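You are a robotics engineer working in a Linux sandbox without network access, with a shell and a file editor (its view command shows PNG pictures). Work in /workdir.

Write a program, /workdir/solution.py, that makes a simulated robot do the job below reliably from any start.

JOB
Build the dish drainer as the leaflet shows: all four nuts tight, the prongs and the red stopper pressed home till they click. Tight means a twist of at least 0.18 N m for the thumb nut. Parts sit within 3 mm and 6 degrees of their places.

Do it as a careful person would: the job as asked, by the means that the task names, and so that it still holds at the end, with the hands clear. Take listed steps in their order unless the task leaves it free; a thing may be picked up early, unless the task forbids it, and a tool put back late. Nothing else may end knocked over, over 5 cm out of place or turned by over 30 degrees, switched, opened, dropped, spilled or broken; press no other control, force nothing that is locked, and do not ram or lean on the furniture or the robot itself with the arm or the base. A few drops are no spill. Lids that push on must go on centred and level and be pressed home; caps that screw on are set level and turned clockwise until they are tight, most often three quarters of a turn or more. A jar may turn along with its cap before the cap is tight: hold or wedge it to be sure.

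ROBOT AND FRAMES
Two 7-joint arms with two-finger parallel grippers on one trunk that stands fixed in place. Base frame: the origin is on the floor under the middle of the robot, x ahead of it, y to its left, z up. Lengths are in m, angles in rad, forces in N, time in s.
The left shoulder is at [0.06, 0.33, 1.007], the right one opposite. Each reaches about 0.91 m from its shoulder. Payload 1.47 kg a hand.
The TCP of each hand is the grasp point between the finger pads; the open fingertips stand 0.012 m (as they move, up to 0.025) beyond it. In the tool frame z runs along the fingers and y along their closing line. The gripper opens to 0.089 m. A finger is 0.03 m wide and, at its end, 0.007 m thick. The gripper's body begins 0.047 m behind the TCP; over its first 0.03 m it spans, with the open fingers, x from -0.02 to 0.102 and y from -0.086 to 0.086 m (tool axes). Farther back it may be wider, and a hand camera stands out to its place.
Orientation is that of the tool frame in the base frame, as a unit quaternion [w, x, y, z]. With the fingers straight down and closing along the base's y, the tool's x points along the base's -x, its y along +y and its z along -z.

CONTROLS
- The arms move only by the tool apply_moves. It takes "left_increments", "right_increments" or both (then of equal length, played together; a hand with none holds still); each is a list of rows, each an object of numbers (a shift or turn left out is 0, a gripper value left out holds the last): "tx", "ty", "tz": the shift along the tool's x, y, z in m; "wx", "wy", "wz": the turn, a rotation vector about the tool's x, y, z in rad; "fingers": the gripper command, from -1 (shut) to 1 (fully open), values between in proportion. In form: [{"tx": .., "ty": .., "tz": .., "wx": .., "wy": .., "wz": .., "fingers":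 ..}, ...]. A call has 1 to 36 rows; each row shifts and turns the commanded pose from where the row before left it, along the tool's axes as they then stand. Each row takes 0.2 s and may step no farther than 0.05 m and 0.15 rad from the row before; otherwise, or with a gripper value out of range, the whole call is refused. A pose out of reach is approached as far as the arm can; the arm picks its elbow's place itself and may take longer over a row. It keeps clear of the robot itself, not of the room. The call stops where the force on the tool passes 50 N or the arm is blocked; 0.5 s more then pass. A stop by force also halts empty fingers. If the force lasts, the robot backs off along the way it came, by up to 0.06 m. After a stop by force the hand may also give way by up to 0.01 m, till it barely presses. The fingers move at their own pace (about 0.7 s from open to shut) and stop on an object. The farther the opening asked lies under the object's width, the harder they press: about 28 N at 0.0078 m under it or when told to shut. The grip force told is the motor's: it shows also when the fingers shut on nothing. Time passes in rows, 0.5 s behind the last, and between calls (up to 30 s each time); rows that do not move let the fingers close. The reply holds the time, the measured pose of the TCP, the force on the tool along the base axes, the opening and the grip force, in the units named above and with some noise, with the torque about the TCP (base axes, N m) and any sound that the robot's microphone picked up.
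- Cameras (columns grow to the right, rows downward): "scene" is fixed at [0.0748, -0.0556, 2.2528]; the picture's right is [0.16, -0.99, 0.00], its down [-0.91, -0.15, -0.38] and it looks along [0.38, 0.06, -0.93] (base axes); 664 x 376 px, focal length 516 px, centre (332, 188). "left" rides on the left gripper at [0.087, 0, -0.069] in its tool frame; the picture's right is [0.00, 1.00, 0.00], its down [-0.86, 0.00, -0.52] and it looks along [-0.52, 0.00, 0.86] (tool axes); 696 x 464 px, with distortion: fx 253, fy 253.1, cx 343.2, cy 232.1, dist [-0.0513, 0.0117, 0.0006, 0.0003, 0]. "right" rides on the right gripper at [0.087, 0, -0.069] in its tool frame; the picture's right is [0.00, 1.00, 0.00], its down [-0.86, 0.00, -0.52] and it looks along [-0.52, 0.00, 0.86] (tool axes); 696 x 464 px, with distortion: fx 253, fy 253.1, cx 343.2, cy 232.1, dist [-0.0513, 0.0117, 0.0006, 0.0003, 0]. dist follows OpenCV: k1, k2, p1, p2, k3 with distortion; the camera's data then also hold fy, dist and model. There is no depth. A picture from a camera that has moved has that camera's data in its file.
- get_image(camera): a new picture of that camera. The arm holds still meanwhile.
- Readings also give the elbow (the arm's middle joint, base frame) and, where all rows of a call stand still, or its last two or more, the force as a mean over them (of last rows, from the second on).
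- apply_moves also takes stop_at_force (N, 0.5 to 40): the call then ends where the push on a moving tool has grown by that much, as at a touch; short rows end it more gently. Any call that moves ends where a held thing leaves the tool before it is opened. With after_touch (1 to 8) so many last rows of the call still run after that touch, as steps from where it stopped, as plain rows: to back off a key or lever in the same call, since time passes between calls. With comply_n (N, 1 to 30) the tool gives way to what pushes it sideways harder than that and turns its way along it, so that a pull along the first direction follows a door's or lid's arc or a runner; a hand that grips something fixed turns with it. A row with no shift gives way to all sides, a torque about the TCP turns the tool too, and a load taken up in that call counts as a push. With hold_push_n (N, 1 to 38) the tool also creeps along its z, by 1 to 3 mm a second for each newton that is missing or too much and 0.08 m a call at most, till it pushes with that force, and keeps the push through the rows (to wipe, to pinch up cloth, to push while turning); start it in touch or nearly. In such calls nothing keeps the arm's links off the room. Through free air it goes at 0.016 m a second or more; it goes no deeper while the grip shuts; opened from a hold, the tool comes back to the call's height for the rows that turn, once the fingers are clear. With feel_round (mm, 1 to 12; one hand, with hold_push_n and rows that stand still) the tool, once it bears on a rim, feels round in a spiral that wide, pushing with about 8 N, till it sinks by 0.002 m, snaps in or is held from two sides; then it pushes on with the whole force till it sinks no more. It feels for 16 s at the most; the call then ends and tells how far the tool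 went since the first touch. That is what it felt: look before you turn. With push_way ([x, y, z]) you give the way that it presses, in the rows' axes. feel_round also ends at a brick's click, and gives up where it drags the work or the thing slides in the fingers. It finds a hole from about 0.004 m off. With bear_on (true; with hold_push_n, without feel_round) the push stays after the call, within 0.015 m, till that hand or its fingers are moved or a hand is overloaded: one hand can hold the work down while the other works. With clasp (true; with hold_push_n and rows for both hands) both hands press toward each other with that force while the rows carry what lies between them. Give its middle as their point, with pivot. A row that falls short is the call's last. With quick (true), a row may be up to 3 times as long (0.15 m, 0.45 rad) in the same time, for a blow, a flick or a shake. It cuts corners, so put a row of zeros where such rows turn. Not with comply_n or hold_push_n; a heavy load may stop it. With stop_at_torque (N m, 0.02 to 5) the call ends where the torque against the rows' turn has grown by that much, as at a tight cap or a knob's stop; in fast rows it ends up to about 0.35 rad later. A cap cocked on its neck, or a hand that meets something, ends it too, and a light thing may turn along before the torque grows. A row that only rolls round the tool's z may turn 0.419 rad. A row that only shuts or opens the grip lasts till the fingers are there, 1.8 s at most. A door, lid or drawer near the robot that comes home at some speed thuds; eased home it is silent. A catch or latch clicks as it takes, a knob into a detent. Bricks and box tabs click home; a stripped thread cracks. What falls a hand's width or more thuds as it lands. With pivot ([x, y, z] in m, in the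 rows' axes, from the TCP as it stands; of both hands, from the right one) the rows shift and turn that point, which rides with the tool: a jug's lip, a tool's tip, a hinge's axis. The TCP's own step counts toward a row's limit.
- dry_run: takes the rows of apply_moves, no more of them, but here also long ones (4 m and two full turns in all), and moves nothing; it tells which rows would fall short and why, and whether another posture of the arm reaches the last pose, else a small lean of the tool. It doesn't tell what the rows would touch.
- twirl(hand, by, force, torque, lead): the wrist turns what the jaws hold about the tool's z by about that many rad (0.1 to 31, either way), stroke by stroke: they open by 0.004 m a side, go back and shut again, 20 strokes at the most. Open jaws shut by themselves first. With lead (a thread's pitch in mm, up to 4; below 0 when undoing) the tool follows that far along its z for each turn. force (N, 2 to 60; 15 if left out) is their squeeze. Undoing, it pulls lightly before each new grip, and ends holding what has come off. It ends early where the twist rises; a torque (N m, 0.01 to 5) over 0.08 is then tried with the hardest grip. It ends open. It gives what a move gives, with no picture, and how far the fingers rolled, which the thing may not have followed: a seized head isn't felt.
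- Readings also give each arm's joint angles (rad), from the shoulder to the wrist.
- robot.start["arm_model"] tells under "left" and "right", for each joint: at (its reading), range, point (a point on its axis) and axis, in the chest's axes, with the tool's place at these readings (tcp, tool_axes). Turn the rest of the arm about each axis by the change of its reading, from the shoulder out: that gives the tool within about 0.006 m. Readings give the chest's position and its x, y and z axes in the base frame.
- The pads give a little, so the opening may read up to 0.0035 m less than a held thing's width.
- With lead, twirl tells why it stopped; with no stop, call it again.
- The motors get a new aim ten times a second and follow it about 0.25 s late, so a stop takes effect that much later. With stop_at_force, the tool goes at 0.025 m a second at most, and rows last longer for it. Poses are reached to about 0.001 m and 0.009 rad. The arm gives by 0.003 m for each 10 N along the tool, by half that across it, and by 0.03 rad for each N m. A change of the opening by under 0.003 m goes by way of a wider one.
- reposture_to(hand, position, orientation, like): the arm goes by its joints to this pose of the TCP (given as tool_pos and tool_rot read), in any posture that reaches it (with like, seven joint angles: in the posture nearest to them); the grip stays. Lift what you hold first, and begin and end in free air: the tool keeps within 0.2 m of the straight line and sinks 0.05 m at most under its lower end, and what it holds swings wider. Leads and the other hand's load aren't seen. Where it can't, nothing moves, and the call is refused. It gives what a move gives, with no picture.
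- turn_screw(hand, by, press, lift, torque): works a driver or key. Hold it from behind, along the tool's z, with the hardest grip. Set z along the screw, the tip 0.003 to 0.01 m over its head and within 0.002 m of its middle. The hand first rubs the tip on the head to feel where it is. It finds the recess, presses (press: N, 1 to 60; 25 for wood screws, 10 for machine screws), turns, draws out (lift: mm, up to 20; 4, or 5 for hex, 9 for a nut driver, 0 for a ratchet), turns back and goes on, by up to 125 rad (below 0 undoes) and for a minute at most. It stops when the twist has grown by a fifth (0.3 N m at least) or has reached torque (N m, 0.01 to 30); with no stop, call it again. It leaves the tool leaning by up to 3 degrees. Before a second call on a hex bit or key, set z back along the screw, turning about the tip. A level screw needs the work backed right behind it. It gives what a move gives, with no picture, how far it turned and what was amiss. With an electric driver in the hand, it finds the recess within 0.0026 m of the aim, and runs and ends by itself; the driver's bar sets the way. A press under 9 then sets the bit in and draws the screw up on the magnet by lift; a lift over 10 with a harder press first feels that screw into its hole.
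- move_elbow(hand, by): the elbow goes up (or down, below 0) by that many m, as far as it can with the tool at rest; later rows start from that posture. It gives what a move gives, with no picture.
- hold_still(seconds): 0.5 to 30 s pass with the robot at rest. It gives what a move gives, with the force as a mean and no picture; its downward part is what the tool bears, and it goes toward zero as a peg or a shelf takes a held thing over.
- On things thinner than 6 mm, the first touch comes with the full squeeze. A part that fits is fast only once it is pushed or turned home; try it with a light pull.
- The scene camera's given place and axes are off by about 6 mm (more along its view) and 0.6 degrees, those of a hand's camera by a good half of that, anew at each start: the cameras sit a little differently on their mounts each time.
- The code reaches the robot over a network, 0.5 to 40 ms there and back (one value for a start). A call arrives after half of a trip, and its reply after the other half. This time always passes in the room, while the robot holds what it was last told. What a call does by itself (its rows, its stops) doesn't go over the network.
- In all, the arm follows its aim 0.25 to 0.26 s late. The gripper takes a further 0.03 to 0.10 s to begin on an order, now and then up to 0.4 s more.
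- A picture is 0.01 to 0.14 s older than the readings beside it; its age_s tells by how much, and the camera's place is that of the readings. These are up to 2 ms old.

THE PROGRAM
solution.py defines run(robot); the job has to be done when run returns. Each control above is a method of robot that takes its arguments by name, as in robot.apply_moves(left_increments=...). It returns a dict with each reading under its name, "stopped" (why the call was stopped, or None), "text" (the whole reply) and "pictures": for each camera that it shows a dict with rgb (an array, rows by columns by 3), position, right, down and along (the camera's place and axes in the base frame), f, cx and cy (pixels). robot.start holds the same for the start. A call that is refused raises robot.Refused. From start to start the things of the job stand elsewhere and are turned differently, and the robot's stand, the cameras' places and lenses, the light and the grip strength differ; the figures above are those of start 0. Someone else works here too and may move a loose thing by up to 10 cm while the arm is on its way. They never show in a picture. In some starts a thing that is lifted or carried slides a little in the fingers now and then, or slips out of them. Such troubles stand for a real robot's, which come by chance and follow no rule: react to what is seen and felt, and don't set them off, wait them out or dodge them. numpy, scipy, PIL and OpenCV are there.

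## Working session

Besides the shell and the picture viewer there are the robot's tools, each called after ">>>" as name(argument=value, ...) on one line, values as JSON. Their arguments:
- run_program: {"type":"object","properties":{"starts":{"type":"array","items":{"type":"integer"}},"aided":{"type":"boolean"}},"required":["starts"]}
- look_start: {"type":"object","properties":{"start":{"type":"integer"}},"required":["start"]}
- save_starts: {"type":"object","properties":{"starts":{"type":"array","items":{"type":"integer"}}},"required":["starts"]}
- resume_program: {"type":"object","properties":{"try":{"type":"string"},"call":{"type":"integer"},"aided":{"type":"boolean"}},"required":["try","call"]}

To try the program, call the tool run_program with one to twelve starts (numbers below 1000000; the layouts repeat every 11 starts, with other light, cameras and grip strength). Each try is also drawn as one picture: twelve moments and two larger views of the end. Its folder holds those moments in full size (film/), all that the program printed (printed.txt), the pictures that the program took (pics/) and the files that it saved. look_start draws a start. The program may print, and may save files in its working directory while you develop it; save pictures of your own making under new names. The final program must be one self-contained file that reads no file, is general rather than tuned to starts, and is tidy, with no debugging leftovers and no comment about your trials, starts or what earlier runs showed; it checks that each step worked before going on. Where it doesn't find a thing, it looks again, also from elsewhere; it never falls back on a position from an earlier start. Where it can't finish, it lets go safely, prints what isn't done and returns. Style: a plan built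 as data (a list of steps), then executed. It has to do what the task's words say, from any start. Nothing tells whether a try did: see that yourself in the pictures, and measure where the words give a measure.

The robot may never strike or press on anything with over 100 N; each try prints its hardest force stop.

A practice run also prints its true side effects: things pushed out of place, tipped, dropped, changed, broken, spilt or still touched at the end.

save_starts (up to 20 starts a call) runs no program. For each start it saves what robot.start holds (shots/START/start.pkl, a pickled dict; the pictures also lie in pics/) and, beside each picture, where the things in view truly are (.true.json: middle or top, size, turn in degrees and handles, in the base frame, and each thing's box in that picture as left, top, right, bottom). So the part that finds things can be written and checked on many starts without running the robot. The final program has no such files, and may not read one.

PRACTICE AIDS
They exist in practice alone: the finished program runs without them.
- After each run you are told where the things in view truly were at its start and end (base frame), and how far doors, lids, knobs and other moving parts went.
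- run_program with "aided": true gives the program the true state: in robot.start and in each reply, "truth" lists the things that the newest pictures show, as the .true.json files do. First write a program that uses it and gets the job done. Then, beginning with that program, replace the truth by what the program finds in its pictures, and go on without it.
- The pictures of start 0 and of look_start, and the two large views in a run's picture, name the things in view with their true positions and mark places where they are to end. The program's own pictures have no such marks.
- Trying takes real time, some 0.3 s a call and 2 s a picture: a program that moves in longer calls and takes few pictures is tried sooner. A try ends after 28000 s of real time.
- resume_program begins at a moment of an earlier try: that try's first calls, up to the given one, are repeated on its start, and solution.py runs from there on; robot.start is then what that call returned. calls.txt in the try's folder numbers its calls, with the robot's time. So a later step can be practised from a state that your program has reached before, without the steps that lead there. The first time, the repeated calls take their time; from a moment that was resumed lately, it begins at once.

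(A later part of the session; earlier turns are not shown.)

```bash
cd /workdir; cat src/f_arm.py; cat src/c_parts.py
```

```text
# ---------------------------------------------------------------------------- arms

UPPER_ARM, FOREARM, FOREARM_KINK = 0.298, 0.351, 0.22
WRIST_BEHIND, WRIST_ASIDE = 0.247, 0.076
WRIST_NEAREST, WRIST_FARTHEST = 0.175, 0.638
ROLL_LIMIT, TWIST_LIMIT, WALL_SPACE = 2.5, 0.35, 0.21
HEAVIEST_PART = 1.6


class Trouble(Exception):
    """A step went wrong in a way that a fresh attempt may mend."""


class Arm:
    """One arm with its gripper and camera. aim is the commanded pose, tool the measured one, wall the y of the wall."""

    def __init__(self, robot, side):
        self.robot, self.side, self.reply = robot, side, robot.start
        self.sign = 1 if side == "left" else -1
        self.shoulder = np.add(robot.start["chest position"], robot.start["arm_model"][side]["point"][0])
        self.rest = tool_pose([0.44, 0.39 * self.sign, TABLE + 0.3], 0.0)
        self.aim, self.wall = self.tool, -np.inf
        self.camera = Camera()
        self.sounds = ""

    def read(self, name):
        return np.array(self.reply[f"{self.side}_{name}"])

    @property
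    def tool(self):
        return pose(self.read("tool_pos"), Rotation.from_quat(np.roll(self.read("tool_rot"), -1)).as_rotvec())

    @property
    def opening(self):
        return float(self.read("width"))

    @property
    def clicked(self):
        return "snap" in self.sounds or "click" in self.sounds

    def holds(self, kind):
        return (kind.height if kind is RAIL else kind.width) - 3.5 * MM < self.opening < kind.width + 2.3 * MM

    def look(self):
        return View(self.robot.get_image(camera=self.side)["pictures"][self.side], self.camera, self.opening)

    def wrist(self, tool):
        """Where the wrist's middle joint is, seen from the shoulder."""
        line = tool[:3, 3] - WRIST_BEHIND * tool[:3, 2] - self.shoulder
        return line - WRIST_ASIDE * unit(line - line @ tool[:3, 2] * tool[:3, 2])

    def bearing(self, tool):
        x, y, _ = self.wrist(tool)
        return np.arctan2(y, x)

    def stretch(self, tool):
        return norm(self.wrist(tool))

    def elbow(self, tool):
        """Where the elbow is, seen from the shoulder."""
        wrist = self.wrist(tool)
        along = min((UPPER_ARM ** 2 + wrist @ wrist - FOREARM ** 2) / (2 * norm(wrist)), UPPER_ARM)
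        line = unit(wrist)
        return along * line + np.sqrt(max(UPPER_ARM ** 2 - along ** 2, 0)) * unit(UP - line[2] * line)

    def bend(self, tool):
        """The angle between forearm and tool, below 0 if the wrist is bent backward. Near 0, the arm flails."""
        slope = np.arcsin(unit(self.elbow(tool) - self.wrist(tool))[2]) + FOREARM_KINK
        along, aside, up = tool[:3, 2] @ (spin(self.bearing(tool)) @ pose(rotvec=(0, slope, 0)))[:3, :3]
        return np.copysign(np.arccos(along), 0.7 * abs(aside) - up)

    def roll(self, tool):
        """About how far the last joint stands from its middle."""
        x, y, _ = (tool[:3, 3] - self.shoulder) @ tool[:3, :3]
        return np.arctan2(y, x)

    def fold(self, tool):
        """How far the elbow stands behind the shoulder."""
        return max(-self.elbow(tool)[:2] @ unit(self.wrist(tool)[:2]), 0)

    def clears_wall(self, tool, spare=0.0):
        """Whether the arm keeps away from what hangs on the wall, even if its folded elbow swings out."""
        outermost = min(self.wrist(tool)[1] - spare, self.elbow(tool)[1] - 0.6 * self.fold(tool))
        return self.shoulder[1] + outermost > self.wall + WALL_SPACE

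    def reaches(self, tool):
        return (WRIST_NEAREST < self.stretch(tool) < WRIST_FARTHEST and abs(self.roll(tool)) < ROLL_LIMIT
                and self.sign * (tool[1, 3] + 0.1 * tool[1, 0]) > -0.12 - 0.25 * tool[0, 3]
                and self.sign * self.bearing(tool) > -1.0 and self.bend(tool) > -0.15 and self.clears_wall(tool))

    def at_ease(self, tool):
        return self.reaches(tool) and self.bend(tool) > 0.2 and self.fold(tool) < 0.09 and self.clears_wall(tool, 0.03)

    def strain(self, tool):
        stretch = self.stretch(tool)
        return (0.1 * self.roll(tool) ** 2 + 30 * max(stretch - 0.6, 0.23 - stretch, 0)
                + 15 * max(0.3 - self.bend(tool), 0))

    def between(self, start, goal, step=0.045):
        """Poses a row apart that lead to goal without winding up the wrist or leaving the arm's reach."""
        ends = []
        for tool in (start, goal):
            swing = unit(np.cross(tool[:3, 2], UP)) * (np.pi - tilt_of(tool))
            yaw, bearing = yaw_of(pose(rotvec=-swing) @ tool), self.bearing(tool)
            ends.append(np.r_[tool[:3, 3] - self.shoulder, swing, bearing + wrap(yaw - bearing)])
        change = ends[1] - ends[0]
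        count = int(max(norm(change[:3]) / step, (norm(change[3:6]) + abs(change[6])) / 0.14)) + 1
        nearest = min(norm(ends[0][:2]), norm(ends[1][:2]), 0.28)
        farthest, poses = max(self.stretch(start), self.stretch(goal), WRIST_FARTHEST - 10 * MM), []
        for state in np.linspace(*ends, count + 1)[1:]:
            state[0] = max(state[0], np.sqrt(max(nearest ** 2 - state[1] ** 2, 0)))
            tool = pose(state[:3] + self.shoulder, state[3:6]) @ tool_pose((0, 0, 0), state[6])
            poses.append(shift(*unit(self.wrist(tool)[:2]) * min(farthest - self.stretch(tool), 0)) @ tool)
        longest = norm(np.diff([tool[:3, 3] for tool in [start] + poses], axis=0)).max()
        return poses if longest < 0.049 else self.between(start, goal, 0.8 * step)

    def send(self, rows, aim, **options):
        """Plays rows that lead to aim, and tells whether they were stopped or fell short."""
        self.reply = self.robot.apply_moves(**{f"{self.side}_increments": rows}, **options)
        self.sounds += str(self.reply.get("heard", ""))
        short = bool(self.reply["stopped"]) or "out of reach" in self.reply["text"]
        self.aim = self.tool if short else aim
        if "left the tool" in str(self.reply["stopped"]) and self.opening < 2 * MM:
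            raise Trouble("the load slipped out of the fingers")
        return short

    def follow(self, poses, opening=None, **options):
        for first in range(0, len(poses), 36):
            rows, aim = [], self.aim
            for goal in poses[first:first + 36]:
                change, aim = inverse(aim) @ goal, goal
                values = np.r_[change[:3, 3], rotvec_of(change)].round(7).tolist()
                rows.append(dict(zip(("tx", "ty", "tz", "wx", "wy", "wz"), values)))
            if opening is not None:
                rows[0].update(fingers_row(opening))
            if self.send(rows, aim, **options):
                return True
        return False

    def go(self, goal, opening=None):
        """Moves through free air."""
        for _ in range(4):
            short = self.follow(self.between(self.aim, goal) + [goal], opening)
            if not short or norm(difference(goal, self.tool) * [1, 1, 1, 0.1, 0.1, 0.1]) < 5 * MM:
                return
            if self.reply["stopped"]:
                break
        raise Trouble(f"the {self.side} arm fell short: {self.reply['stopped'] or 'out of reach'}")

    def settle(self, goal, heights=(5 * MM, 2.5 * MM, 0.0)):
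        """Comes down on goal in small steps, each of which takes out most of the remaining error."""
        for height in heights:
            error = difference(shift(z=height) @ goal, self.tool) * [0.8, 0.8, 1, 0.8, 0.8, 0.8]
            self.follow(self.between(self.aim, nudged(self.aim, error)))

    def feel(self, goal, force, step=2 * MM):
        """Moves slowly toward goal and tells whether something pushed back on the way."""
        return self.follow(self.between(self.aim, goal, step), stop_at_force=force)

    def descend(self, goal):
        """Moves down through air that ought to be free."""
        if self.feel(goal, 8, 10 * MM) and norm(difference(goal, self.tool)[:3]) > 4 * MM:
            raise Trouble(f"the {self.side} hand was stopped on its way down")

    def pull(self, height):
        """Rises gently and tells whether the load came free, with nothing else hanging on it."""
        goal = shift(z=height) @ self.aim
        if all(self.feel(goal, 3.5, 3 * MM) for _ in range(3)):
            return False
        for _ in range(4):
            if self.read("force")[2] > -HEAVIEST_PART:
                return True
            self.send([{}] * 3, self.aim)
        return False

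    def twist(self, angle, step=0.4, **options):
        """Rolls the tool clockwise about its own axis and tells whether that was stopped."""
        count = int(abs(angle) / step) + 1
        return self.follow([self.aim @ spin(angle * (row + 1) / count) for row in range(count)], **options)

    def grip(self, opening):
        self.send([fingers_row(opening)], self.aim)

    def unwind(self):
        """Swings the hand in from the side, rolls it away from its last joint's end and brings it to rest."""
        inward = spin(-self.sign * max(self.sign * self.bearing(self.aim), 0))
        ahead = shift(*self.shoulder) @ inward @ shift(*-self.shoulder) @ self.aim
        self.go(shift(z=self.rest[2, 3] - ahead[2, 3]) @ ahead, FULLY_OPEN)
        self.twist(0.3 * self.sign * self.read("joint angles")[6], 0.14)
        self.go(self.rest)

    def untwist(self):
        """Turns the upper arm back toward the plane of the arm, or the elbow would swing out sideways."""
        joints = self.read("joint angles")
        if abs(joints[2]) < TWIST_LIMIT - 1.2 * self.fold(self.tool):
            return
        joints[[0, 2]] = -self.sign * self.bearing(self.tool), 0.0
        try:
            self.reply = self.robot.reposture_to(hand=self.side, position=self.read("tool_pos").tolist(),
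                                                 orientation=self.read("tool_rot").tolist(), like=joints.tolist())
        except self.robot.Refused:
            return
        self.aim = self.tool


def fingers_row(opening):
    return {"fingers": float(np.clip(2 * opening / FULLY_OPEN - 1, -1, 1))}


# ---------------------------------------------------------------------------- the parts
# A part's frame has its origin in the middle of its foot and z up as it stands in the drainer.

SHALLOW_GRIPS = np.array([0, 3.5, 6, 10]) * MM


def chroma(rgb):
    return np.log((rgb[..., ::2] + 6) / (rgb[..., 1:2] + 6))


def likeness(rgb, colour, tolerance):
    """Near 1 where a pixel has the hue and saturation of colour, whatever its brightness."""
    return np.exp(-((chroma(rgb) - chroma(np.float32(colour))) ** 2).sum(-1) / (2 * tolerance ** 2))


def darkness(rgb, size):
    """Near 1 on dark patches that are less than size pixels wide."""
    level = np.log(rgb[..., 0] + 10)
    return np.minimum(cv2.morphologyEx(level, cv2.MORPH_BLACKHAT, np.ones((size, size), np.uint8)), 1)


def paleness(rgb):
    """1 on grey or white, 0 on wood."""
    return np.clip((0.6 - np.log((rgb[..., 0] + 6) / (rgb[..., 2] + 6))) / 0.25, 0, 1)


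def ring_edge(centre, radius, side=1):
    """Points, directions and normals along a level circle; the normals point in if side is -1."""
    spokes = circle(max(10, int(2 * np.pi * radius / (2.5 * MM))))
    return np.array([np.add(centre, radius * spokes), np.cross(UP, spokes), side * spokes])


def straight_edge(start, end, normal):
    points = np.linspace(start, end, int(norm(np.subtract(end, start)) / (4 * MM)))
    return np.array(np.broadcast_arrays(points, unit(points[1] - points[0]), np.array(normal, float)))


def placed_edges(view, frame, edges):
    return edge_outline(view, apply(frame, edges[0]), *(edges[1:] @ frame[:3, :3].T))


class Kind:
    """A kind of thing.

    pieces are convex point sets that make up its body, and period is the turn after which it looks the same. About its
    x axis it stands at one of the angles stands, and lies near one of falls after a fall. Along its outline the picture
    drops in channel; evidence() is high at its inside probes and low at its outside ones. It meets its seat at the
    height entry, is in place once it is less than slack over it, and then sits near one of the poses slants. play is
    how exactly a grip fixes its pose; a small part shows too little of itself to be measured anew after it has slid."""

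    period, cell, count, least_score, least_match, sure_match = 2 * np.pi, 2 * MM, 1, 0.25, 0.55, 0.65
    stands, perch, spread = (0.0,), 0.0, np.array([4 * MM, 4 * MM, 0, 0, 0, 0.05])
    leans, banks, offsets, rises = (0.0, 0.15, -0.15, 0.3, -0.3, 0.45, -0.45, 0.6, 0.75), (0.0,), (0.0,), (0.0,)
    gap, slack, slants, press, clicks, small = 10 * MM, 3 * MM, [pose()], 12, False, False
    play = np.array([1.5 * MM, 0.7 * MM, 1 * MM, 0.005, 0.01, 0.003])

    def grips(self, fallen):
        """The ways to hold it: how awkward each is, and the tool's pose in the part's frame."""
        for lean, bank, offset, rise in product(self.leans, self.banks, self.offsets, self.rises):
            level = rise + max(self.grip_height, min(2.5 * MM + FINGER_HALF_WIDTH * abs(np.sin(lean)), 11 * MM))
            uncovered = max(level - offset * np.tan(lean) - self.grip_height, 0) if self.small else 0
            if not self.small or self.grip_height + uncovered < 12 * MM + rise / 5:
                tips = pose((offset, 0, level), (bank, 0, 0)) @ tool_pose((0, 0, 0), 0, lean)
                yield (2.5 * abs(lean) + 0.4 * bool(offset) + 30 * abs(offset) + 100 * uncovered + (350 * rise) ** 2,
                       tips @ shift(z=self.grip_depth - fingertip(self.width)))

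    def outlines(self, view, frame):
        return [(self.channel, *hull_outline(view, [apply(frame, piece) for piece in self.pieces]))]


class Base(Kind):
    """It stands level while the share stance of it is on the table. Beyond that, its near end drops by up to sag."""

    name, cell, channel, least_match = "base", 4 * MM, (0, 0.3, 0.7), 0.5
    half, stance, sag = np.array([170, 120]) * MM, 0.8, 8 * MM
    floor, rim_top, post_top, stud_top, ring_top, drain_top, peg_top = np.array([8, 20, 20, 49, 17, 16, 21]) * MM
    studs = np.array([(-146, 82), (74, 82), (-146, -28), (74, -28)]) * MM
    rails = studs.reshape(2, 2, 2).mean(1)
    rings = np.array([(127, 72), (127, -10)]) * MM
    pegs = np.array([(40, -86), (-40, -86), (-120, -86)]) * MM
    drain = np.array([127, -86]) * MM

    def __init__(self):
        self.pieces = [box(*np.outer(self.half, (-1, 1)), (0, self.floor))]
        edges, inside, outside = [], [], []
        for out in circle(4):
            along = np.cross(UP, out)
            middle = out * np.r_[self.half, 0] + self.rim_top * UP
            ends = middle + np.outer((-1, 1), along * np.r_[self.half, 0])
            short = ends + np.outer((20 * MM, -20 * MM), along)
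            edges += [straight_edge(*short, out), straight_edge(*(short - 3 * MM * out), -out)]
            inside.append(np.linspace(*short, 7) - 10 * MM * out)
            outside.append(np.linspace(*short, 7) + 10 * MM * out)
            wall = np.vstack([ends, ends - 3 * MM * out])
            self.pieces.append(np.vstack([wall, wall * [1, 1, 0]]))
        rounds = [(ring, self.ring_top, 31.6, 28.1) for ring in self.rings] + [(self.drain, self.drain_top, 11.7, 8.1)]
        for centre, top, outer, inner in rounds:
            edges += [ring_edge((*centre, top), outer * MM), ring_edge((*centre, top), inner * MM, -1)]
        rounds += [(stud, self.post_top, 11, 0) for stud in self.studs]
        rounds += [(stud, self.stud_top, 3, 0) for stud in self.studs]
        rounds += [(peg, self.peg_top, 3.5, 0) for peg in self.pegs]
        for centre, top, outer, _ in rounds:
            self.pieces.append(np.vstack([circle(16) * outer * MM + (*centre, z) for z in (0, top)]))
        self.edges, self.inside, self.outside = np.hstack(edges), np.vstack(inside), np.vstack(outside)

    def evidence(self, rgb):
        return paleness(rgb)

    def outlines(self, view, frame):
        return [(self.channel, *placed_edges(view, frame, self.edges))]


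class Leaflet(Kind):
    """Its origin is the middle of its lower edge, and it leans back toward +x."""

    name, cell, channel, least_score = "leaflet", 4 * MM, (0, 0, 1), 0.5
    half_width, length, slope = 0.21, 0.297, np.array([0.5, 0, 0.866])

    def __init__(self):
        rungs = [box([0], (-self.half_width, self.half_width), [0]) + rise * self.slope
                 for rise in np.linspace(0, self.length, 25)]
        self.pieces = [np.vstack(pair) for pair in zip(rungs, rungs[1:])]
        self.edges = np.hstack([straight_edge(*rungs[0], -self.slope),
                                straight_edge(rungs[0][0], rungs[12][0], (0, -1, 0)),
                                straight_edge(rungs[0][1], rungs[12][1], (0, 1, 0))])
        points, _, normals = self.edges[:, ::8]
        self.inside, self.outside = points - 14 * MM * normals, points + 14 * MM * normals

    def evidence(self, rgb):
        return paleness(rgb)

    def outlines(self, view, frame):
        return [(self.channel, *placed_edges(view, frame, self.edges))]


class Rail(Kind):
    name, count, period, channel, least_score = "rail", 2, np.pi, (-1, 0, 0), 0.15
    length, width, height, entry, slack, grip_height, grip_depth = np.array([250, 22, 16, 29, 24, 3, 0]) * MM
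    offsets, rises, press, falls = np.array([0, 30, -30, 60, -60]) * MM, SHALLOW_GRIPS, 0, (0.0,)
    holes, hole_radius = np.array([-75, -45, -15, 15, 45, 75]) * MM, 2.9 * MM

    def __init__(self):
        self.pieces = [box((-self.length / 2, self.length / 2), (-self.width / 2, self.width / 2), (0, self.height))]
        self.inside = box(np.r_[-110 * MM, self.holes, 110 * MM], [0], [self.height])
        self.outside = (self.inside[1:] + self.inside[:-1]) / 2
        self.edges = np.hstack([ring_edge(centre, self.hole_radius) for centre in self.inside])

    def evidence(self, rgb):
        return darkness(rgb, 17)

    def grips(self, fallen):
        if not fallen:
            return super().grips(fallen)
        edge = pose((0, -3 * MM, self.height / 2), (np.pi / 2, 0, 0))
        return [(2.5 * abs(lean), edge @ tool_pose((0, 0, 0), yaw, lean) @ shift(z=-fingertip(self.height)))
                for yaw in (0, np.pi) for lean in self.leans[:5]]

    def outlines(self, view, frame):
        holes = [(self.channel, *placed_edges(view, frame, self.edges))] if frame[2, 2] > 0.7 else []
        return holes + BAR.outlines(view, frame)


class Bar(Kind):
    """A rail's body, which shows against anything pale however the rail lies."""

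    name, channel, falls = "bar", (0.7, 0, -1), (0.0,)

    def __init__(self):
        self.pieces = Rail().pieces
        self.inside = box(np.linspace(-118, 118, 9), [0], [8]) * MM
        self.outside = np.vstack([box((-90, 0, 90), (-24, 24), [8]), box((-137, 137), [0], [8])]) * MM

    def evidence(self, rgb):
        return cv2.morphologyEx(likeness(rgb, WOOD, 0.3), cv2.MORPH_TOPHAT, np.ones((51, 51), np.uint8))


class Sockets(Kind):
    """The holes for the hoops in both rails, in the base's frame."""

    name, channel, spread = "sockets", Rail.channel, np.array([1 * MM, 1 * MM, 0, 0, 0, 0.005])

    def __init__(self):
        centres = box(Base.rails[0, 0] + Rail.holes, Base.rails[:, 1], [Base.post_top + Rail.height])
        self.edges = np.hstack([ring_edge(centre, Rail.hole_radius) for centre in centres])

    def outlines(self, view, frame):
        return [(self.channel, *placed_edges(view, frame, self.edges))]


class Hoop(Kind):
    name, count, period, channel = "hoop", 6, np.pi, (-1, 0, 0)
    half_span, top, bend, width, height = np.array([55, 85.3, 25.5, 4.6, 87.6]) * MM
    entry, slack, gap, grip_height, grip_depth = np.array([13, 4, 7, 85.3, 12]) * MM
    leans, banks, press = (0.0, 0.15, -0.15, 0.3, 0.45, 0.6), (0.3, -0.3), 0
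    play = np.array([1.5 * MM, 0.7 * MM, 1 * MM, 0.02, 0.01, 0.003])
    stands, perch, falls = (-0.06, 0.06), 0.7 * MM, (0.0, 0.5, 1.0, 1.4, np.pi / 2)
    spread = np.array([4 * MM, 4 * MM, 0, 0.04, 0, 0.05])
    slants = [pose((0, 7 * MM * tilt, 0), (tilt, 0, 0)) for tilt in np.linspace(-0.14, 0.14, 7)]

    def __init__(self):
        knee = np.array([self.half_span, 0, self.top - self.bend])
        arc = knee + self.bend * (circle(32)[:8, [0, 2, 1]] - [1, 0, 0])
        side = np.vstack([np.linspace([self.half_span, 0, 0], knee, 12, endpoint=False), arc,
                          np.linspace([self.half_span - self.bend, 0, self.top], [2.5 * MM, 0, self.top], 6)])
        self.wire = np.vstack([side, side[::-1] * [-1, 1, 1]])
        ball = np.vstack([np.eye(3), -np.eye(3)]) * self.width / 2
        joints = self.wire[[0, 12, 15, 17, 20, 31, 34, 36, 39, 51]]
        self.pieces = [np.vstack([start + ball, end + ball]) for start, end in zip(joints, joints[1:])]
        self.inside = self.wire[[5, 11, 16, 20, 23, 28, 31, 35, 40, 46]]
        self.outside = np.vstack([self.inside[3:7] + (0, side * 10 * MM, 0) for side in (-1, 1)])

    def evidence(self, rgb):
        return darkness(rgb, 17)

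    def outlines(self, view, frame):
        wire = apply(frame, self.wire[1:-1])
        along = unit(np.gradient(wire, axis=0))
        aside = unit(np.cross(along, wire - view.eye))
        return [(self.channel, *edge_outline(view, wire + side * self.width / 2, along, side))
                for side in (aside, -aside)]


class Turned(Kind):
    """A round part, whose profiles give (height, radius) pairs in mm for each of its pieces."""

    period, offsets, falls = 0.0, np.array([0, 8, -8]) * MM, (0.0, 1.0, np.pi / 2)

    def __init__(self):
        self.pieces = [np.vstack([circle(32) * radius + z * UP for z, radius in profile]) * MM
                       for profile in self.profiles]
        spokes = np.vstack([circle(4) * 0.3 * self.width, [0, 0, 0]])
        self.inside = np.vstack([spokes + share * self.height * UP for share in (0.25, 0.9)])
        self.outside = circle(12) * (np.vstack(self.pieces)[:, 0].max() + 9 * MM)

    def grips(self, fallen):
        if not fallen:
            return super().grips(fallen)
        waist = max(self.grip_height - self.grip_depth, 10 * MM) * UP
        return [(0.0, tool_pose(waist, 0, lean) @ shift(z=4 * MM * (abs(np.cos(lean)) < 0.4) - fingertip(self.width)))
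                for lean in np.arange(-3, 3.1, 0.125)]

    def evidence(self, rgb):
        return likeness(rgb, self.colour, 0.1 + 0.25 * norm(chroma(np.float32(self.colour))))


class Nut(Turned):
    name, count, colour, channel, least_match, sure_match = "nut", 4, (38, 36, 35), (-1, 0, 0), 0.5, 0.75
    profiles = [[(0, 9), (4.3, 9)], [(4.3, 12.7), (16, 12.7)]]
    width, height, entry, slack, grip_height, grip_depth = np.array([26, 16, 13, 9.5, 3, 0]) * MM
    small, press, rises, stands, falls = True, 0, SHALLOW_GRIPS, (0.0, np.pi), (0.0, np.pi / 2, np.pi)
    slants = [shift(z=rise * MM) for rise in (0, 3, 6)]

    def evidence(self, rgb):
        return darkness(rgb, 91) * likeness(rgb, self.colour, 0.3)


class Stopper(Turned):
    name, colour, channel, least_match, sure_match = "stopper", (149, 43, 30), (0.5, -1, 0), 0.45, 0.85
    profiles = [[(0, 7.5), (7, 7.5)], [(7, 12), (14, 12), (16, 11.6)]]
    width, height, entry, grip_height, grip_depth = np.array([24, 16, 7, 7.5, 0]) * MM
    small, clicks, rises, stands, falls = True, True, SHALLOW_GRIPS, (0.0, np.pi), (0.0, 0.95, np.pi / 2, np.pi)


class GreenCup(Turned):
    name, colour, channel = "green cup", (53, 73, 54), (-1, 1, 0)
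    profiles = [[(0, 27), (88, 27)]]
    width, height, entry, slack, grip_height, grip_depth = np.array([54, 88, 9, 4, 68, 14]) * MM


class PinkCup(GreenCup):
    name, colour, channel = "pink cup", (110, 52, 53), (0.5, -1, 0.5)


class Prong(Turned):
    name, count, colour, channel, clicks = "prong", 3, (39, 62, 50), (-1, 0.5, 0.3), True
    profiles = [[(0, 14), (4, 14)], [(4, 7.5), (81, 6.6), (85, 4.8), (87, 1)]]
    width, height, entry, grip_height, grip_depth = np.array([15, 87, 13, 66, 14]) * MM


BASE, LEAFLET, BAR, SOCKETS = Base(), Leaflet(), Bar(), Sockets()
PARTS = RAIL, HOOP, GREEN_CUP, PINK_CUP, PRONG, STOPPER, NUT = \
    Rail(), Hoop(), GreenCup(), PinkCup(), Prong(), Stopper(), Nut()
RAIL_TOP = BASE.post_top + RAIL.height

# Each part's pose in the base's frame, in the leaflet's order.
SEATS = {kind: [upright((*place, height), np.pi / 2 * (kind is HOOP)) for place in places] for kind, places, height in [
    (RAIL, BASE.rails, BASE.post_top),
    (NUT, BASE.studs, RAIL_TOP),
    (HOOP, [BASE.rails.mean(0) + (hole, 0) for hole in RAIL.holes], RAIL_TOP - HOOP.entry),
    (STOPPER, [BASE.drain], BASE.drain_top - STOPPER.entry),
    (GREEN_CUP, BASE.rings[:1], BASE.floor),
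    (PINK_CUP, BASE.rings[1:], BASE.floor),
    (PRONG, BASE.pegs, BASE.floor)]}


class Thing:
    """A thing as last seen. match is the share of its outline that showed.

    Once it is built in, seat is its place and slant its pose there."""

    def __init__(self, kind, frame, score=0.0):
        self.kind, self.frame, self.score = kind, frame, score
        self.match, self.examined = 0.0, False
        self.seat, self.slant, self.tight = None, pose(), False

    @property
    def position(self):
        return self.frame[:3, 3]

    @property
    def middle(self):
        return apply(self.frame, self.kind.inside.mean(0))

    @property
    def fallen(self):
        return tilt_of(self.frame) > 0.35

    @property
    def pieces(self):
        return [apply(self.frame @ self.slant, piece) for piece in self.kind.pieces]

    @property
    def bottom(self):
        return np.vstack(self.pieces)[:, 2].min()

    @property
    def footprint(self):
        return cv2.convexHull(np.vstack(self.pieces)[:, :2].astype(np.float32))[:, 0]

    def adopt(self, sighting):
        """Takes the pose of a new sighting, without swapping ends."""
        swapped = self.kind.period == np.pi and self.frame[:3, 0] @ sighting.frame[:3, 0] < 0
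        self.frame, self.match = sighting.frame @ spin(np.pi * swapped), sighting.match

    def overlaps(self, other):
        shared = cv2.intersectConvexConvex(self.footprint / MM, other.footprint / MM)[0]
        smaller = min(cv2.contourArea(thing.footprint / MM) for thing in (self, other))
        return shared > 0.3 * smaller or norm(self.position - other.position) < 15 * MM
```

```bash
cd /workdir; cat src/d_vision.py
```

```text
# ---------------------------------------------------------------------------- finding things

WORK_AREA = ((0.12, -0.8), (1.1, 0.8))
WIDE_REACHES = (8, 8, 6, 4, 3, 2, 2)
SEAT_SPREAD = np.array([1.5 * MM, 1.5 * MM, 1 * MM, 0.03, 0.03, 0.01])
FALLEN_SPREAD = np.array([4 * MM, 4 * MM, 4 * MM, 0.15, 0.15, 0.15])
MOUNT_SPREAD = np.array([3 * MM, 3 * MM, 5 * MM, 0.005, 0.005, 0.005])


def balance_colours(camera, views):
    """Scales the colours so that the table top looks the same in any light."""
    samples = np.vstack([Grid(view.eye - 0.3, view.eye + 0.3, 6 * MM)
                        .overhead(view, view.raw * view.clear()[..., None], TABLE).reshape(-1, 3) for view in views])
    samples = samples[samples.min(1) > 15].astype(np.float32)
    warmth = np.log(samples[:, 0] / samples[:, 2])
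    typical = np.percentile(warmth, 85)
    for _ in range(5):
        wooden = np.abs(warmth - typical) < 0.15
        typical = np.median(warmth[wooden])
    camera.balance = WOOD / np.median(samples[wooden], 0)


def slopes(view, points, outward, about):
    """How far out (px) each outline point goes for a unit shift or turn along the axes of the frame about."""
    axes, arms = about[:3, :3].T, points - about[:3, 3]
    motions = np.concatenate([np.broadcast_to(axes[:, None], (3,) + arms.shape), np.cross(axes[:, None], arms)])
    return ((view.project(points + 1e-5 * motions) - view.project(points)) * outward).sum(2).T / 1e-5


def fit(thing, views, spread=None, about=None, reaches=(6, 5, 4, 3, 2, 2), hidden_by=(), cameras=()):
    """Moves a thing until its outline lies on edges, and notes in thing.match how much of it does where it is lit.

    spread is how far it may be expected to shift and turn along the axes of the frame about. The mounts of the
    given cameras are corrected along with it."""
    spread = thing.kind.spread if spread is None else spread
    about = upright(thing.position, yaw_of(thing.frame)) if about is None else about
    relative, masks, images = inverse(about) @ thing.frame, [view.clear(hidden_by) for view in views], {}
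    scale = np.concatenate([spread] + [MOUNT_SPREAD] * len(cameras))
    state = np.concatenate([np.zeros(6)] + [difference(camera.mount, np.eye(4)) / MOUNT_SPREAD for camera in cameras])
    for reach in reaches:
        stiffness, pull, matched, counted = np.eye(len(state)), -state, 0, 0
        for view, mask in zip(views, masks):
            outlines = thing.kind.outlines(view, thing.frame)
            for channel, points, outward in outlines:
                if (view, channel) not in images:
                    images[view, channel] = view.rgb @ np.float32(channel)
                pixels = view.project(points)
                found, fall, shown = find_edges(images[view, channel], mask, pixels, outward, reach)
                rows = np.zeros((len(points), len(state)))
                rows[:, :6] = slopes(view, points, outward, about)
                if view.camera in cameras:
                    first = 6 + 6 * cameras.index(view.camera)
                    rows[:, first:first + 6] = -slopes(view, points, outward, view.frame)
                rows *= scale
                weights = shown * np.clip(fall / 20, 0, 1) ** 2 / (1 + (4 * found / reach) ** 2)
                stiffness, pull = stiffness + rows.T * weights @ rows, pull + rows.T @ (weights * found)
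                if channel == outlines[0][0]:
                    tolerance = max(1.0, 0.2 / norm(view.eye - points.mean(0)))
                    hits = shown * (fall > 6) * np.clip(1.5 - np.abs(found) / tolerance, 0, 1)
                    lit = shown & (sample(view.raw[..., 0], pixels + 4 * outward) * view.camera.balance[0] > 40)
                    matched, counted = matched + hits.sum(), counted + np.maximum(hits, lit).sum()
        state = state + np.linalg.solve(stiffness, pull)
        steps = [pose(step[:3], step[3:]) for step in (state * scale).reshape(-1, 6)]
        thing.frame = about @ steps[0] @ relative
        for camera, step in zip(cameras, steps[1:]):
            camera.mount = step
    thing.match = matched / max(counted, 15)
    return thing


def sighted(thing, views):
    """The thing as the views show it, close to where it was."""
    return fit(Thing(thing.kind, thing.frame), views, 0.4 * thing.kind.spread)


def shows_seated(thing, view):
    """Whether the view shows a part in its seat; if so, notes how it sits there."""
    sightings = []
    for slant in [pose()] if thing.tight else thing.kind.slants:
        wanted = Thing(thing.kind, thing.frame @ slant)
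        sighting = fit(Thing(thing.kind, wanted.frame), [view], SEAT_SPREAD)
        if sighting.match > 0.5 and norm(sighting.middle - wanted.middle) < 3 * MM \
                and tilt_of(inverse(wanted.frame) @ sighting.frame) < 0.06:
            sightings.append(sighting)
    if sightings:
        thing.slant = inverse(thing.frame) @ max(sightings, key=lambda sighting: sighting.match).frame
    return bool(sightings)


def evidence_maps(kind, views, grid, heights, hidden_by=()):
    """For each height, a map of how much its points look like the kind, going by all the views together."""
    images = []
    for view in views:
        shown = view.clear(hidden_by).astype(np.float32)
        images.append(np.dstack([kind.evidence(view.rgb) * shown, shown]).astype(np.float32))
    for z in heights:
        total, seen = cv2.split(sum(grid.overhead(view, image, z) for view, image in zip(views, images)))
        yield cv2.GaussianBlur(total / np.maximum(seen, 1.5), (0, 0), 0.7)


def sweep(kind, views, area, floor, count, tilt=0.0):
    """The likeliest things of a kind that stand within the area."""
    stance = pose(rotvec=(tilt, 0, 0))
    stance[2, 3] = kind.perch - Thing(kind, stance).bottom
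    probes = apply(stance, np.vstack([kind.inside, kind.outside]))
    signs = np.r_[np.full(len(kind.inside), 1 / len(kind.inside)), np.full(len(kind.outside), -1 / len(kind.outside))]
    margin = int(norm(probes[:, :2]).max() / kind.cell) + 2
    grid = Grid(np.subtract(area[0], margin * kind.cell), np.add(area[1], margin * kind.cell), kind.cell)
    heights, levels = np.unique(np.rint(probes[:, 2] / kind.cell), return_inverse=True)
    layers = list(evidence_maps(kind, views, grid, floor + heights * kind.cell))
    yaws = np.linspace(0, kind.period, 1 + int(kind.period * margin / 2), endpoint=False)
    rows, columns = np.subtract(grid.shape, 2 * margin)
    peaks = []
    for yaw in yaws:
        score = np.zeros((rows, columns), np.float32)
        offsets = margin + np.rint(apply(spin(yaw), probes)[:, :2] / kind.cell).astype(int)
        for (u, v), level, sign in zip(offsets, levels, signs):
            score = cv2.scaleAdd(layers[level][v:v + rows, u:u + columns], sign, score)
        tops = np.argwhere((score > kind.least_score) & (score >= cv2.dilate(score, np.ones((7, 7), np.uint8))))
        peaks += [(score[v, u], u + margin, v + margin, yaw) for v, u in tops]
    chosen = []
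    for score, u, v, yaw in sorted(peaks, reverse=True)[:1500]:
        thing = Thing(kind, upright(grid.points((u, v), floor), yaw) @ stance, score)
        if all(norm(thing.position - other.position) > 6 * kind.cell or 0.4 < abs(yaw - turn) < kind.period - 0.4
               for other, turn in chosen) and sum(thing.overlaps(other) for other, _ in chosen) < 2:
            chosen.append((thing, yaw))
        if len(chosen) == count:
            break
    return [thing for thing, _ in chosen]


def hunt(kind, views, area, hidden_by):
    """The same for things that may lie any way: random poses, the best of which are varied again and again."""
    random, grid, middle = np.random.default_rng(0), Grid(*area, 3 * MM), kind.inside.mean(0)
    volume = np.array(list(evidence_maps(kind, views, grid, TABLE + grid.cell * np.arange(40), hidden_by))).T

    def rate(centres, turns):
        inside, outside = (map_coordinates(volume, (centres[:, None] + (probes - middle) @ turns.inv().as_matrix()).T
                                           / grid.cell, order=1) for probes in (kind.inside, kind.outside))
        return inside.mean(0) - 0.5 * inside.std(0) - outside.mean(0)

    trials, odds = 150000, volume.ravel().astype(float) ** 6 + 1e-12
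    cells = np.transpose(np.unravel_index(random.choice(volume.size, trials, p=odds / odds.sum()), volume.shape))
    angles = np.c_[random.choice(kind.falls, trials), np.zeros(trials), random.uniform(0, 2 * np.pi, trials)]
    turns = Rotation.from_euler("xyz", random.normal(angles, 0.15))
    centres = grid.cell * cells - turns.apply(random.choice(kind.inside, trials) - middle)
    scores = rate(centres, turns)
    for size in np.geomspace(20000, 1000, 24).astype(int):
        best = np.argsort(-scores)[:size]
        centres, turns, scores = centres[best], turns[best], scores[best]
        steps = random.normal(0, 1.2 * MM, (2, size, 3))
        steps[1] /= norm(kind.inside - middle).max()
        steps *= (rate(centres + steps[0], Rotation.from_rotvec(steps[1]) * turns) > scores)[:, None]
        centres, turns = centres + steps[0], Rotation.from_rotvec(steps[1]) * turns
        scores = rate(centres, turns)
    chosen = []
    for index in np.argsort(-scores):
        frame = pose(centres[index] + (*grid.low, TABLE), turns[index].as_rotvec()) @ shift(*-middle)
        thing = Thing(kind, frame, scores[index])
        if thing.score > kind.least_score and all(norm(thing.middle - other.middle) > 15 * MM or not kind.small
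                                                  and frame[:3, 2] @ other.frame[:3, 2] < 0.9 for other in chosen):
            chosen.append(thing)
    if not kind.small:
        return chosen[:30]
    return [Thing(kind, upright(thing.middle, yaw) @ pose(rotvec=(tilt, 0, 0)) @ shift(*-middle), thing.score)
            for thing in chosen[:4] for tilt in kind.falls for yaw in np.arange(8 if tilt % np.pi else 1) * np.pi / 4]


def hunt_rails(views, area, hidden_by):
    """The same for rails, going by their bodies; each gets its holes on the wide face that looks the more dotted."""
    def rolled(kind, thing, angle):
        middle = shift(z=RAIL.height / 2)
        return Thing(kind, thing.frame @ middle @ pose(rotvec=(angle, 0, 0)) @ inverse(middle), thing.score)

    def dots(rail):
        contrast = 0.0
        for view in nearest_views(rail, views, 8):
            if unit(view.eye - rail.middle) @ rail.frame[:3, 2] > 0.3:
                image = RAIL.evidence(view.rgb) * view.clear()
                holes, wood = (np.median(sample(image, view.project(apply(rail.frame, probes))))
                               for probes in (RAIL.inside, RAIL.outside))
                contrast += holes - wood - 0.1
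        return contrast

    rails = []
    for guess in hunt(BAR, views, area, hidden_by)[:6]:
        nearest = nearest_views(guess, views, 8)
        bar = max((fit(rolled(BAR, guess, angle), nearest, FALLEN_SPREAD, upright(guess.middle), WIDE_REACHES)
                   for angle in (0, np.pi / 2)), key=lambda option: option.match)
        rails.append(max((rolled(RAIL, bar, angle) for angle in (0, np.pi)), key=dots))
    return rails


def nearest_views(thing, views, count=5):
    probes = apply(thing.frame, thing.kind.inside)
    showing = [view for view in views if sample(view.clear(), view.project(probes), 0).mean() > 0.4]
    return sorted(showing, key=lambda view: norm(view.eye - thing.position))[:count]
```

```bash
cd /workdir; cat dev/harness.py; cat dev/un.py; cat dev/t35.py; cat dev/mkresume.py; cat build.sh
```

```text
# ---- dev harness
import time as _time, traceback as _tb, pickle as _pk
np.set_printoptions(precision=1,suppress=True,linewidth=220)
_LOG=open('log.txt','w'); _T0=_time.time()
import builtins as _bi
def log(*a): _bi.print(*a,file=_LOG,flush=True)
class _Spy:
    def __init__(s,r): s.r=r; s.start=r.start; s.Refused=r.Refused; s.n=0; s.truth=r.start.get('truth')
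    def __getattr__(s,name):
        f=getattr(s.r,name)
        def g(**k):
            try: r=f(**k)
            except s.r.Refused as e:
                log('   REFUSED',name,e); raise
            s.n+=1
            if r.get('truth'): s.truth=r['truth']
            if name=='get_image': log('   #%d pic'%s.n,k['camera']); r['pictures'][k['camera']]['n']=s.n; return r
            if name=='dry_run': return r
            side=k.get('hand') or ('left' if 'left_increments' in k else 'right')
            ex={a:v for a,v in r.items() if not a.startswith(('left_','right_','chest','stop')) and a not in('text','time','truth','pictures') and 'allow' not in a}
            o={a:v for a,v in k.items() if 'incre' not in a and a!='hand'}
            log('   #%d'%s.n,side[0],name[:5],len(k.get(side+'_increments',())),'t',r['time'],np.array(r[side+'_tool_pos'])*1000,'F',r[side+'_force'],'Tz',r[side+'_wrist_torque'][2],'w %.1f'%(r[side+'_width']*1000),r[side+'_finger_force'],'j',np.array(r[side+'_joint angles'])[[0,2,4,6]],o or '',('STOP '+r['stopped'][:110]) if r['stopped'] else '',ex or '')
            return r
        return g
_run=run
def run(robot):
    global SPY
    SPY=_Spy(robot)
    try: _run(SPY)
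    except Exception: log(_tb.format_exc()); print('CRASH',_tb.format_exc()[-300:])
    log('real',_time.time()-_T0)

def print(*a): log('PRINT #%d'%SPY.n,*a); _bi.print('#%d'%SPY.n,a[0].replace('Trouble in ','').replace('fitting ','').replace('the ','')[:60] if len(a)==1 else a)
import sys as _sys
_fit=fit
def _draw(v,t,hid):
    m=cv2.resize(np.clip(v.rgb*1.25,0,255).astype(np.uint8),None,fx=2,fy=2,interpolation=cv2.INTER_CUBIC); c=v.clear(hid)
    for ch,P,N in t.kind.outlines(v,t.frame):
        uv=v.project(P); f,s,ok=find_edges(v.rgb@np.float32(ch),c,uv,N,2)
        for (a,b),g,o in zip((uv+.5)*2-.5,(s>6)&(abs(f)<1),ok):
            if o: cv2.circle(m,(int(round(a)),int(round(b))),1,(0,255,0) if g else (255,0,255),-1)
    cv2.imwrite('d%04d_%s.jpg'%(SPY.n,t.kind.name[:4].strip()),m[...,::-1])
def fit(thing,views,*a,**k):
    f0=thing.frame.copy(); r=_fit(thing,views,*a,**k); who=_sys._getframe(1).f_code.co_name
    if who not in ('spot','<listcomp>','<genexpr>','shows_seated'):
        ref=views[0].tool if 'load' in who else np.eye(4)
        log('  fit',who,thing.kind.name,'m%.2f'%thing.match,difference(inverse(ref)@thing.frame,inverse(ref)@f0)*1000,thing.position*1000)
        if len(views)==1 and thing.match<0.7 and who!='shows_seated': _draw(views[0],thing,())
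    return r
def _wrap(cls,name,after=None):
    f=getattr(cls,name)
    def g(self,*a,**k):
        n0=SPY.n
        if cls is Builder and not after: log('>',name,*[(x.thing.kind.name,x.arm.side,x.thing.position*1000,'cost %.1f lean %.2f'%(x.cost,np.arcsin(x.grip[2,0]))) if isinstance(x,Carry) else x.name for x in a if isinstance(x,(Carry,Kind))])
        r=f(self,*a,**k)
        if after and (cls is World or SPY.n>n0): after(self,r,*a)
        return r
    setattr(cls,name,g)
def _state(B,r,*a):
    W=B.world
    if SPY.truth: log('  truth',[(t['name'][-5:],(apply(inverse(W.base.frame),t['centre'])*1000).round().astype(int).tolist(),round(t['yaw']-np.degrees(yaw_of(W.base.frame))),t['tilt']) for t in SPY.truth if "centre" in t and a and np.ndim(a[-1]) and norm(apply(inverse(W.base.frame),t['centre'])[:2]-a[-1][:2,3])<0.012])
    _pk.dump(dict(maps=(W.table,W.floor,W.ground) if not a else None,base=W.base.frame,leaflet=W.leaflet.frame,parts=[(PARTS.index(t.kind),t.frame,t.seat,t.match) for t in W.parts],cams=[(x.camera.mount,x.camera.balance) for x in B.arms],busy=B.busy and B.busy.side),open('s%04d.pkl'%SPY.n,'wb'))
for _n in ('survey','slide_base','fit_part','tighten','straighten'): _wrap(Builder,_n,_state)
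for _n in ('pick_up','set_down','insert','recover','look_around','look_over_table'): _wrap(Builder,_n)
_wrap(World,'spot',lambda W,r,kind,*a: log('  spot',kind.name,*['%s T%d s%.2f m%.2f'%(t.position*1000,np.degrees(tilt_of(t.frame)),t.score,t.match) for t in r]))

_NAMES={'rail':'rail','hoop':'hoop','nut':'nut','green cup':'cup','pink cup':'cup','prong':'prong','stopper':'stopper'}
def _inhand(B,r,arm,*a):
    t=B.load; c=apply(t.frame,[0,0,t.kind.height/2])
    ts=[x for x in SPY.truth or [] if _NAMES[t.kind.name] in x['name'] and 'centre' in x and norm(c-x['centre'])<0.05]
    if ts: log('  inhand',t.kind.name,'err(tool)',(np.array(ts[0]['centre'])-c)@arm.tool[:3,:3]*1000,'tilt',ts[0]['tilt'],'est %.1f'%np.degrees(tilt_of(t.frame)))
_cl=Builder.check_load
def _g(B,arm,*a):
    h=B.hold
    try: _cl(B,arm,*a)
    finally:
        d=difference(B.hold,h)*1000
        if norm(d[:3])>2.5 or norm(d[3:])>40: log('  SLIDE',B.load.kind.name,d)
        _inhand(B,0,arm)
Builder.check_load=_g

def _truths(B):
    W=B.world
    return [(t['name'][-4:].strip(),(apply(inverse(W.base.frame),t['centre'])*1000).round().astype(int).tolist(),t['tilt']) for t in SPY.truth or [] if 'centre' in t]
_wrap(Builder,'inspect',lambda B,r: log('  FINAL',_truths(B)))
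_wrap(Builder,'recover',lambda B,r: (log('  SEEN',[(t['name'][-4:],t['centre'],t['tilt']) for t in SPY.truth or [] if 'centre' in t and t['tilt']>4]),B.world.leaflet and _state(B,r)))
_ss=shows_seated
def shows_seated(t,v):
    r=_ss(t,v); s=_fit(Thing(t.kind,t.frame@t.slant),[v],SEAT_SPREAD*0.1)
    log('  seated',t.kind.name,r,'m%.2f'%s.match,difference(t.slant,pose())*1000); return r
from env import *
def files(run): return [f for f in sorted(glob.glob(f'/workdir/runs/{run}/pics/*.png'),key=lambda f:int(os.path.basename(f).split('_')[0])) if '/000_' not in f]
def calls(run): return [(int(l.split()[0]),float(l.split()[1])) for l in open(f'/workdir/runs/{run}/calls.txt') if 'get_image' in l]
def surveyed(run,parts=True):
    B=builder(int(run.split('start')[1])); W=B.world; cams=[a.camera for a in B.arms]
    V=[View(picture(f),cams['right' in f],0.0887) for f in files(run)]
    for c in cams: balance_colours(c,[v for v in V[:8] if v.camera is c])
    B.find_base(V[:8],cams)
    W.leaflet=fit([t for t in sweep(LEAFLET,V[:8],WORK_AREA,TABLE,8) if abs(yaw_of(t.frame))<1][0],V[:8])
    fit(W.base,V[:24],reaches=WIDE_REACHES,cameras=cams)
    for kinds in ([RAIL],PARTS)*parts:
        W.parts=[]; W.update(V[:24],WORK_AREA,kinds); W.map_table(V[:24])
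    return B,V
if __name__=='__main__':
    run=sys.argv[1]
    for i,(f,c) in enumerate(zip(files(run),calls(run))):
        if int(sys.argv[2])<=i<int(sys.argv[3]):
            p=json.load(open(f[:-4]+'.json')); p['rgb']=np.zeros((4,4,3)); v=View(p,Camera(),0.05); print(i,c,'lr'['right' in f],(v.tool[:3,3]*1000).round().astype(int))
from un import *
B,V=surveyed('029_start231',False); W=B.world
print('base',W.base.position*1000,np.degrees(yaw_of(W.base.frame)),W.base.match,[difference(a.camera.mount,pose())*1000 for a in B.arms])
pickle.dump((W.base.frame,[(a.camera.mount,a.camera.balance) for a in B.arms]),open('../tmp/s231.pkl','wb'))
ims=[]
for i,op in ((24,.022),(25,.022),(28,.022),(29,.022),(30,.022),(31,.022)):
    v=V[i]; v.opening=op
    if i==25: W.move_base(shift(x=-.052)@W.base.frame)
    for sp,re,en in BASE_FITS:
        b=fit(Thing(BASE,W.base.frame),[v],sp,None,re); print(i,b.position*1000,rotvec_of(b.frame@spin(np.pi))*1000,round(b.match,2))
    try: B.check_base(v)
    except Trouble as e: print(e)
    ims.append(draw(v,[W.base]))
cv2.imwrite('../tmp/a.png',np.vstack([np.hstack(ims[i:i+2]) for i in (0,2,4)])[...,::-1])
import sys,glob,pickle,base64,zlib
run,call=sys.argv[1],int(sys.argv[2])
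fs=sorted(glob.glob(f'/workdir/runs/{run}/s[0-9]*.pkl'))
S=pickle.load(open([f for f in fs if int(f[-8:-4])<=call][-1],'rb'))
if S['maps'] is None: S['maps']=[pickle.load(open(f,'rb')) for f in fs[:2]][0]['maps']
print('\n_STATE=%r\n_FIRST=%d'%(base64.b64encode(zlib.compress(pickle.dumps(S))).decode(),call))
print('''
def restore(robot):
    import base64,zlib
    S=_pk.loads(zlib.decompress(base64.b64decode(_STATE))); robot.n=_FIRST
    B=Builder(robot); W=B.world
    W.table,W.floor,W.ground=S['maps']; W.base=Thing(BASE,S['base']); W.leaflet=Thing(LEAFLET,S['leaflet'])
    plan=assembly_plan(); seats=[s.arguments[-1] for s in plan if s.arguments]
    for k,f,seat,m in S['parts']:
        t=Thing(PARTS[k],f); t.match=m; t.seat=None if seat is None else min(seats,key=lambda s:norm(s[:3,3]-seat[:3,3])); W.parts.append(t)
    for a,(m,b) in zip(B.arms,S['cams']):
        a.camera.mount,a.camera.balance=m,b
        if a.side==S['busy']: B.busy=a
    return B,plan
''')
#!/bin/bash
# build.sh [dev files...] : concatenates the sources (and dev extras) into solution.py
cd /workdir; cat src/*.py "$@" > solution.py; python -m py_compile solution.py && wc -l solution.py
```

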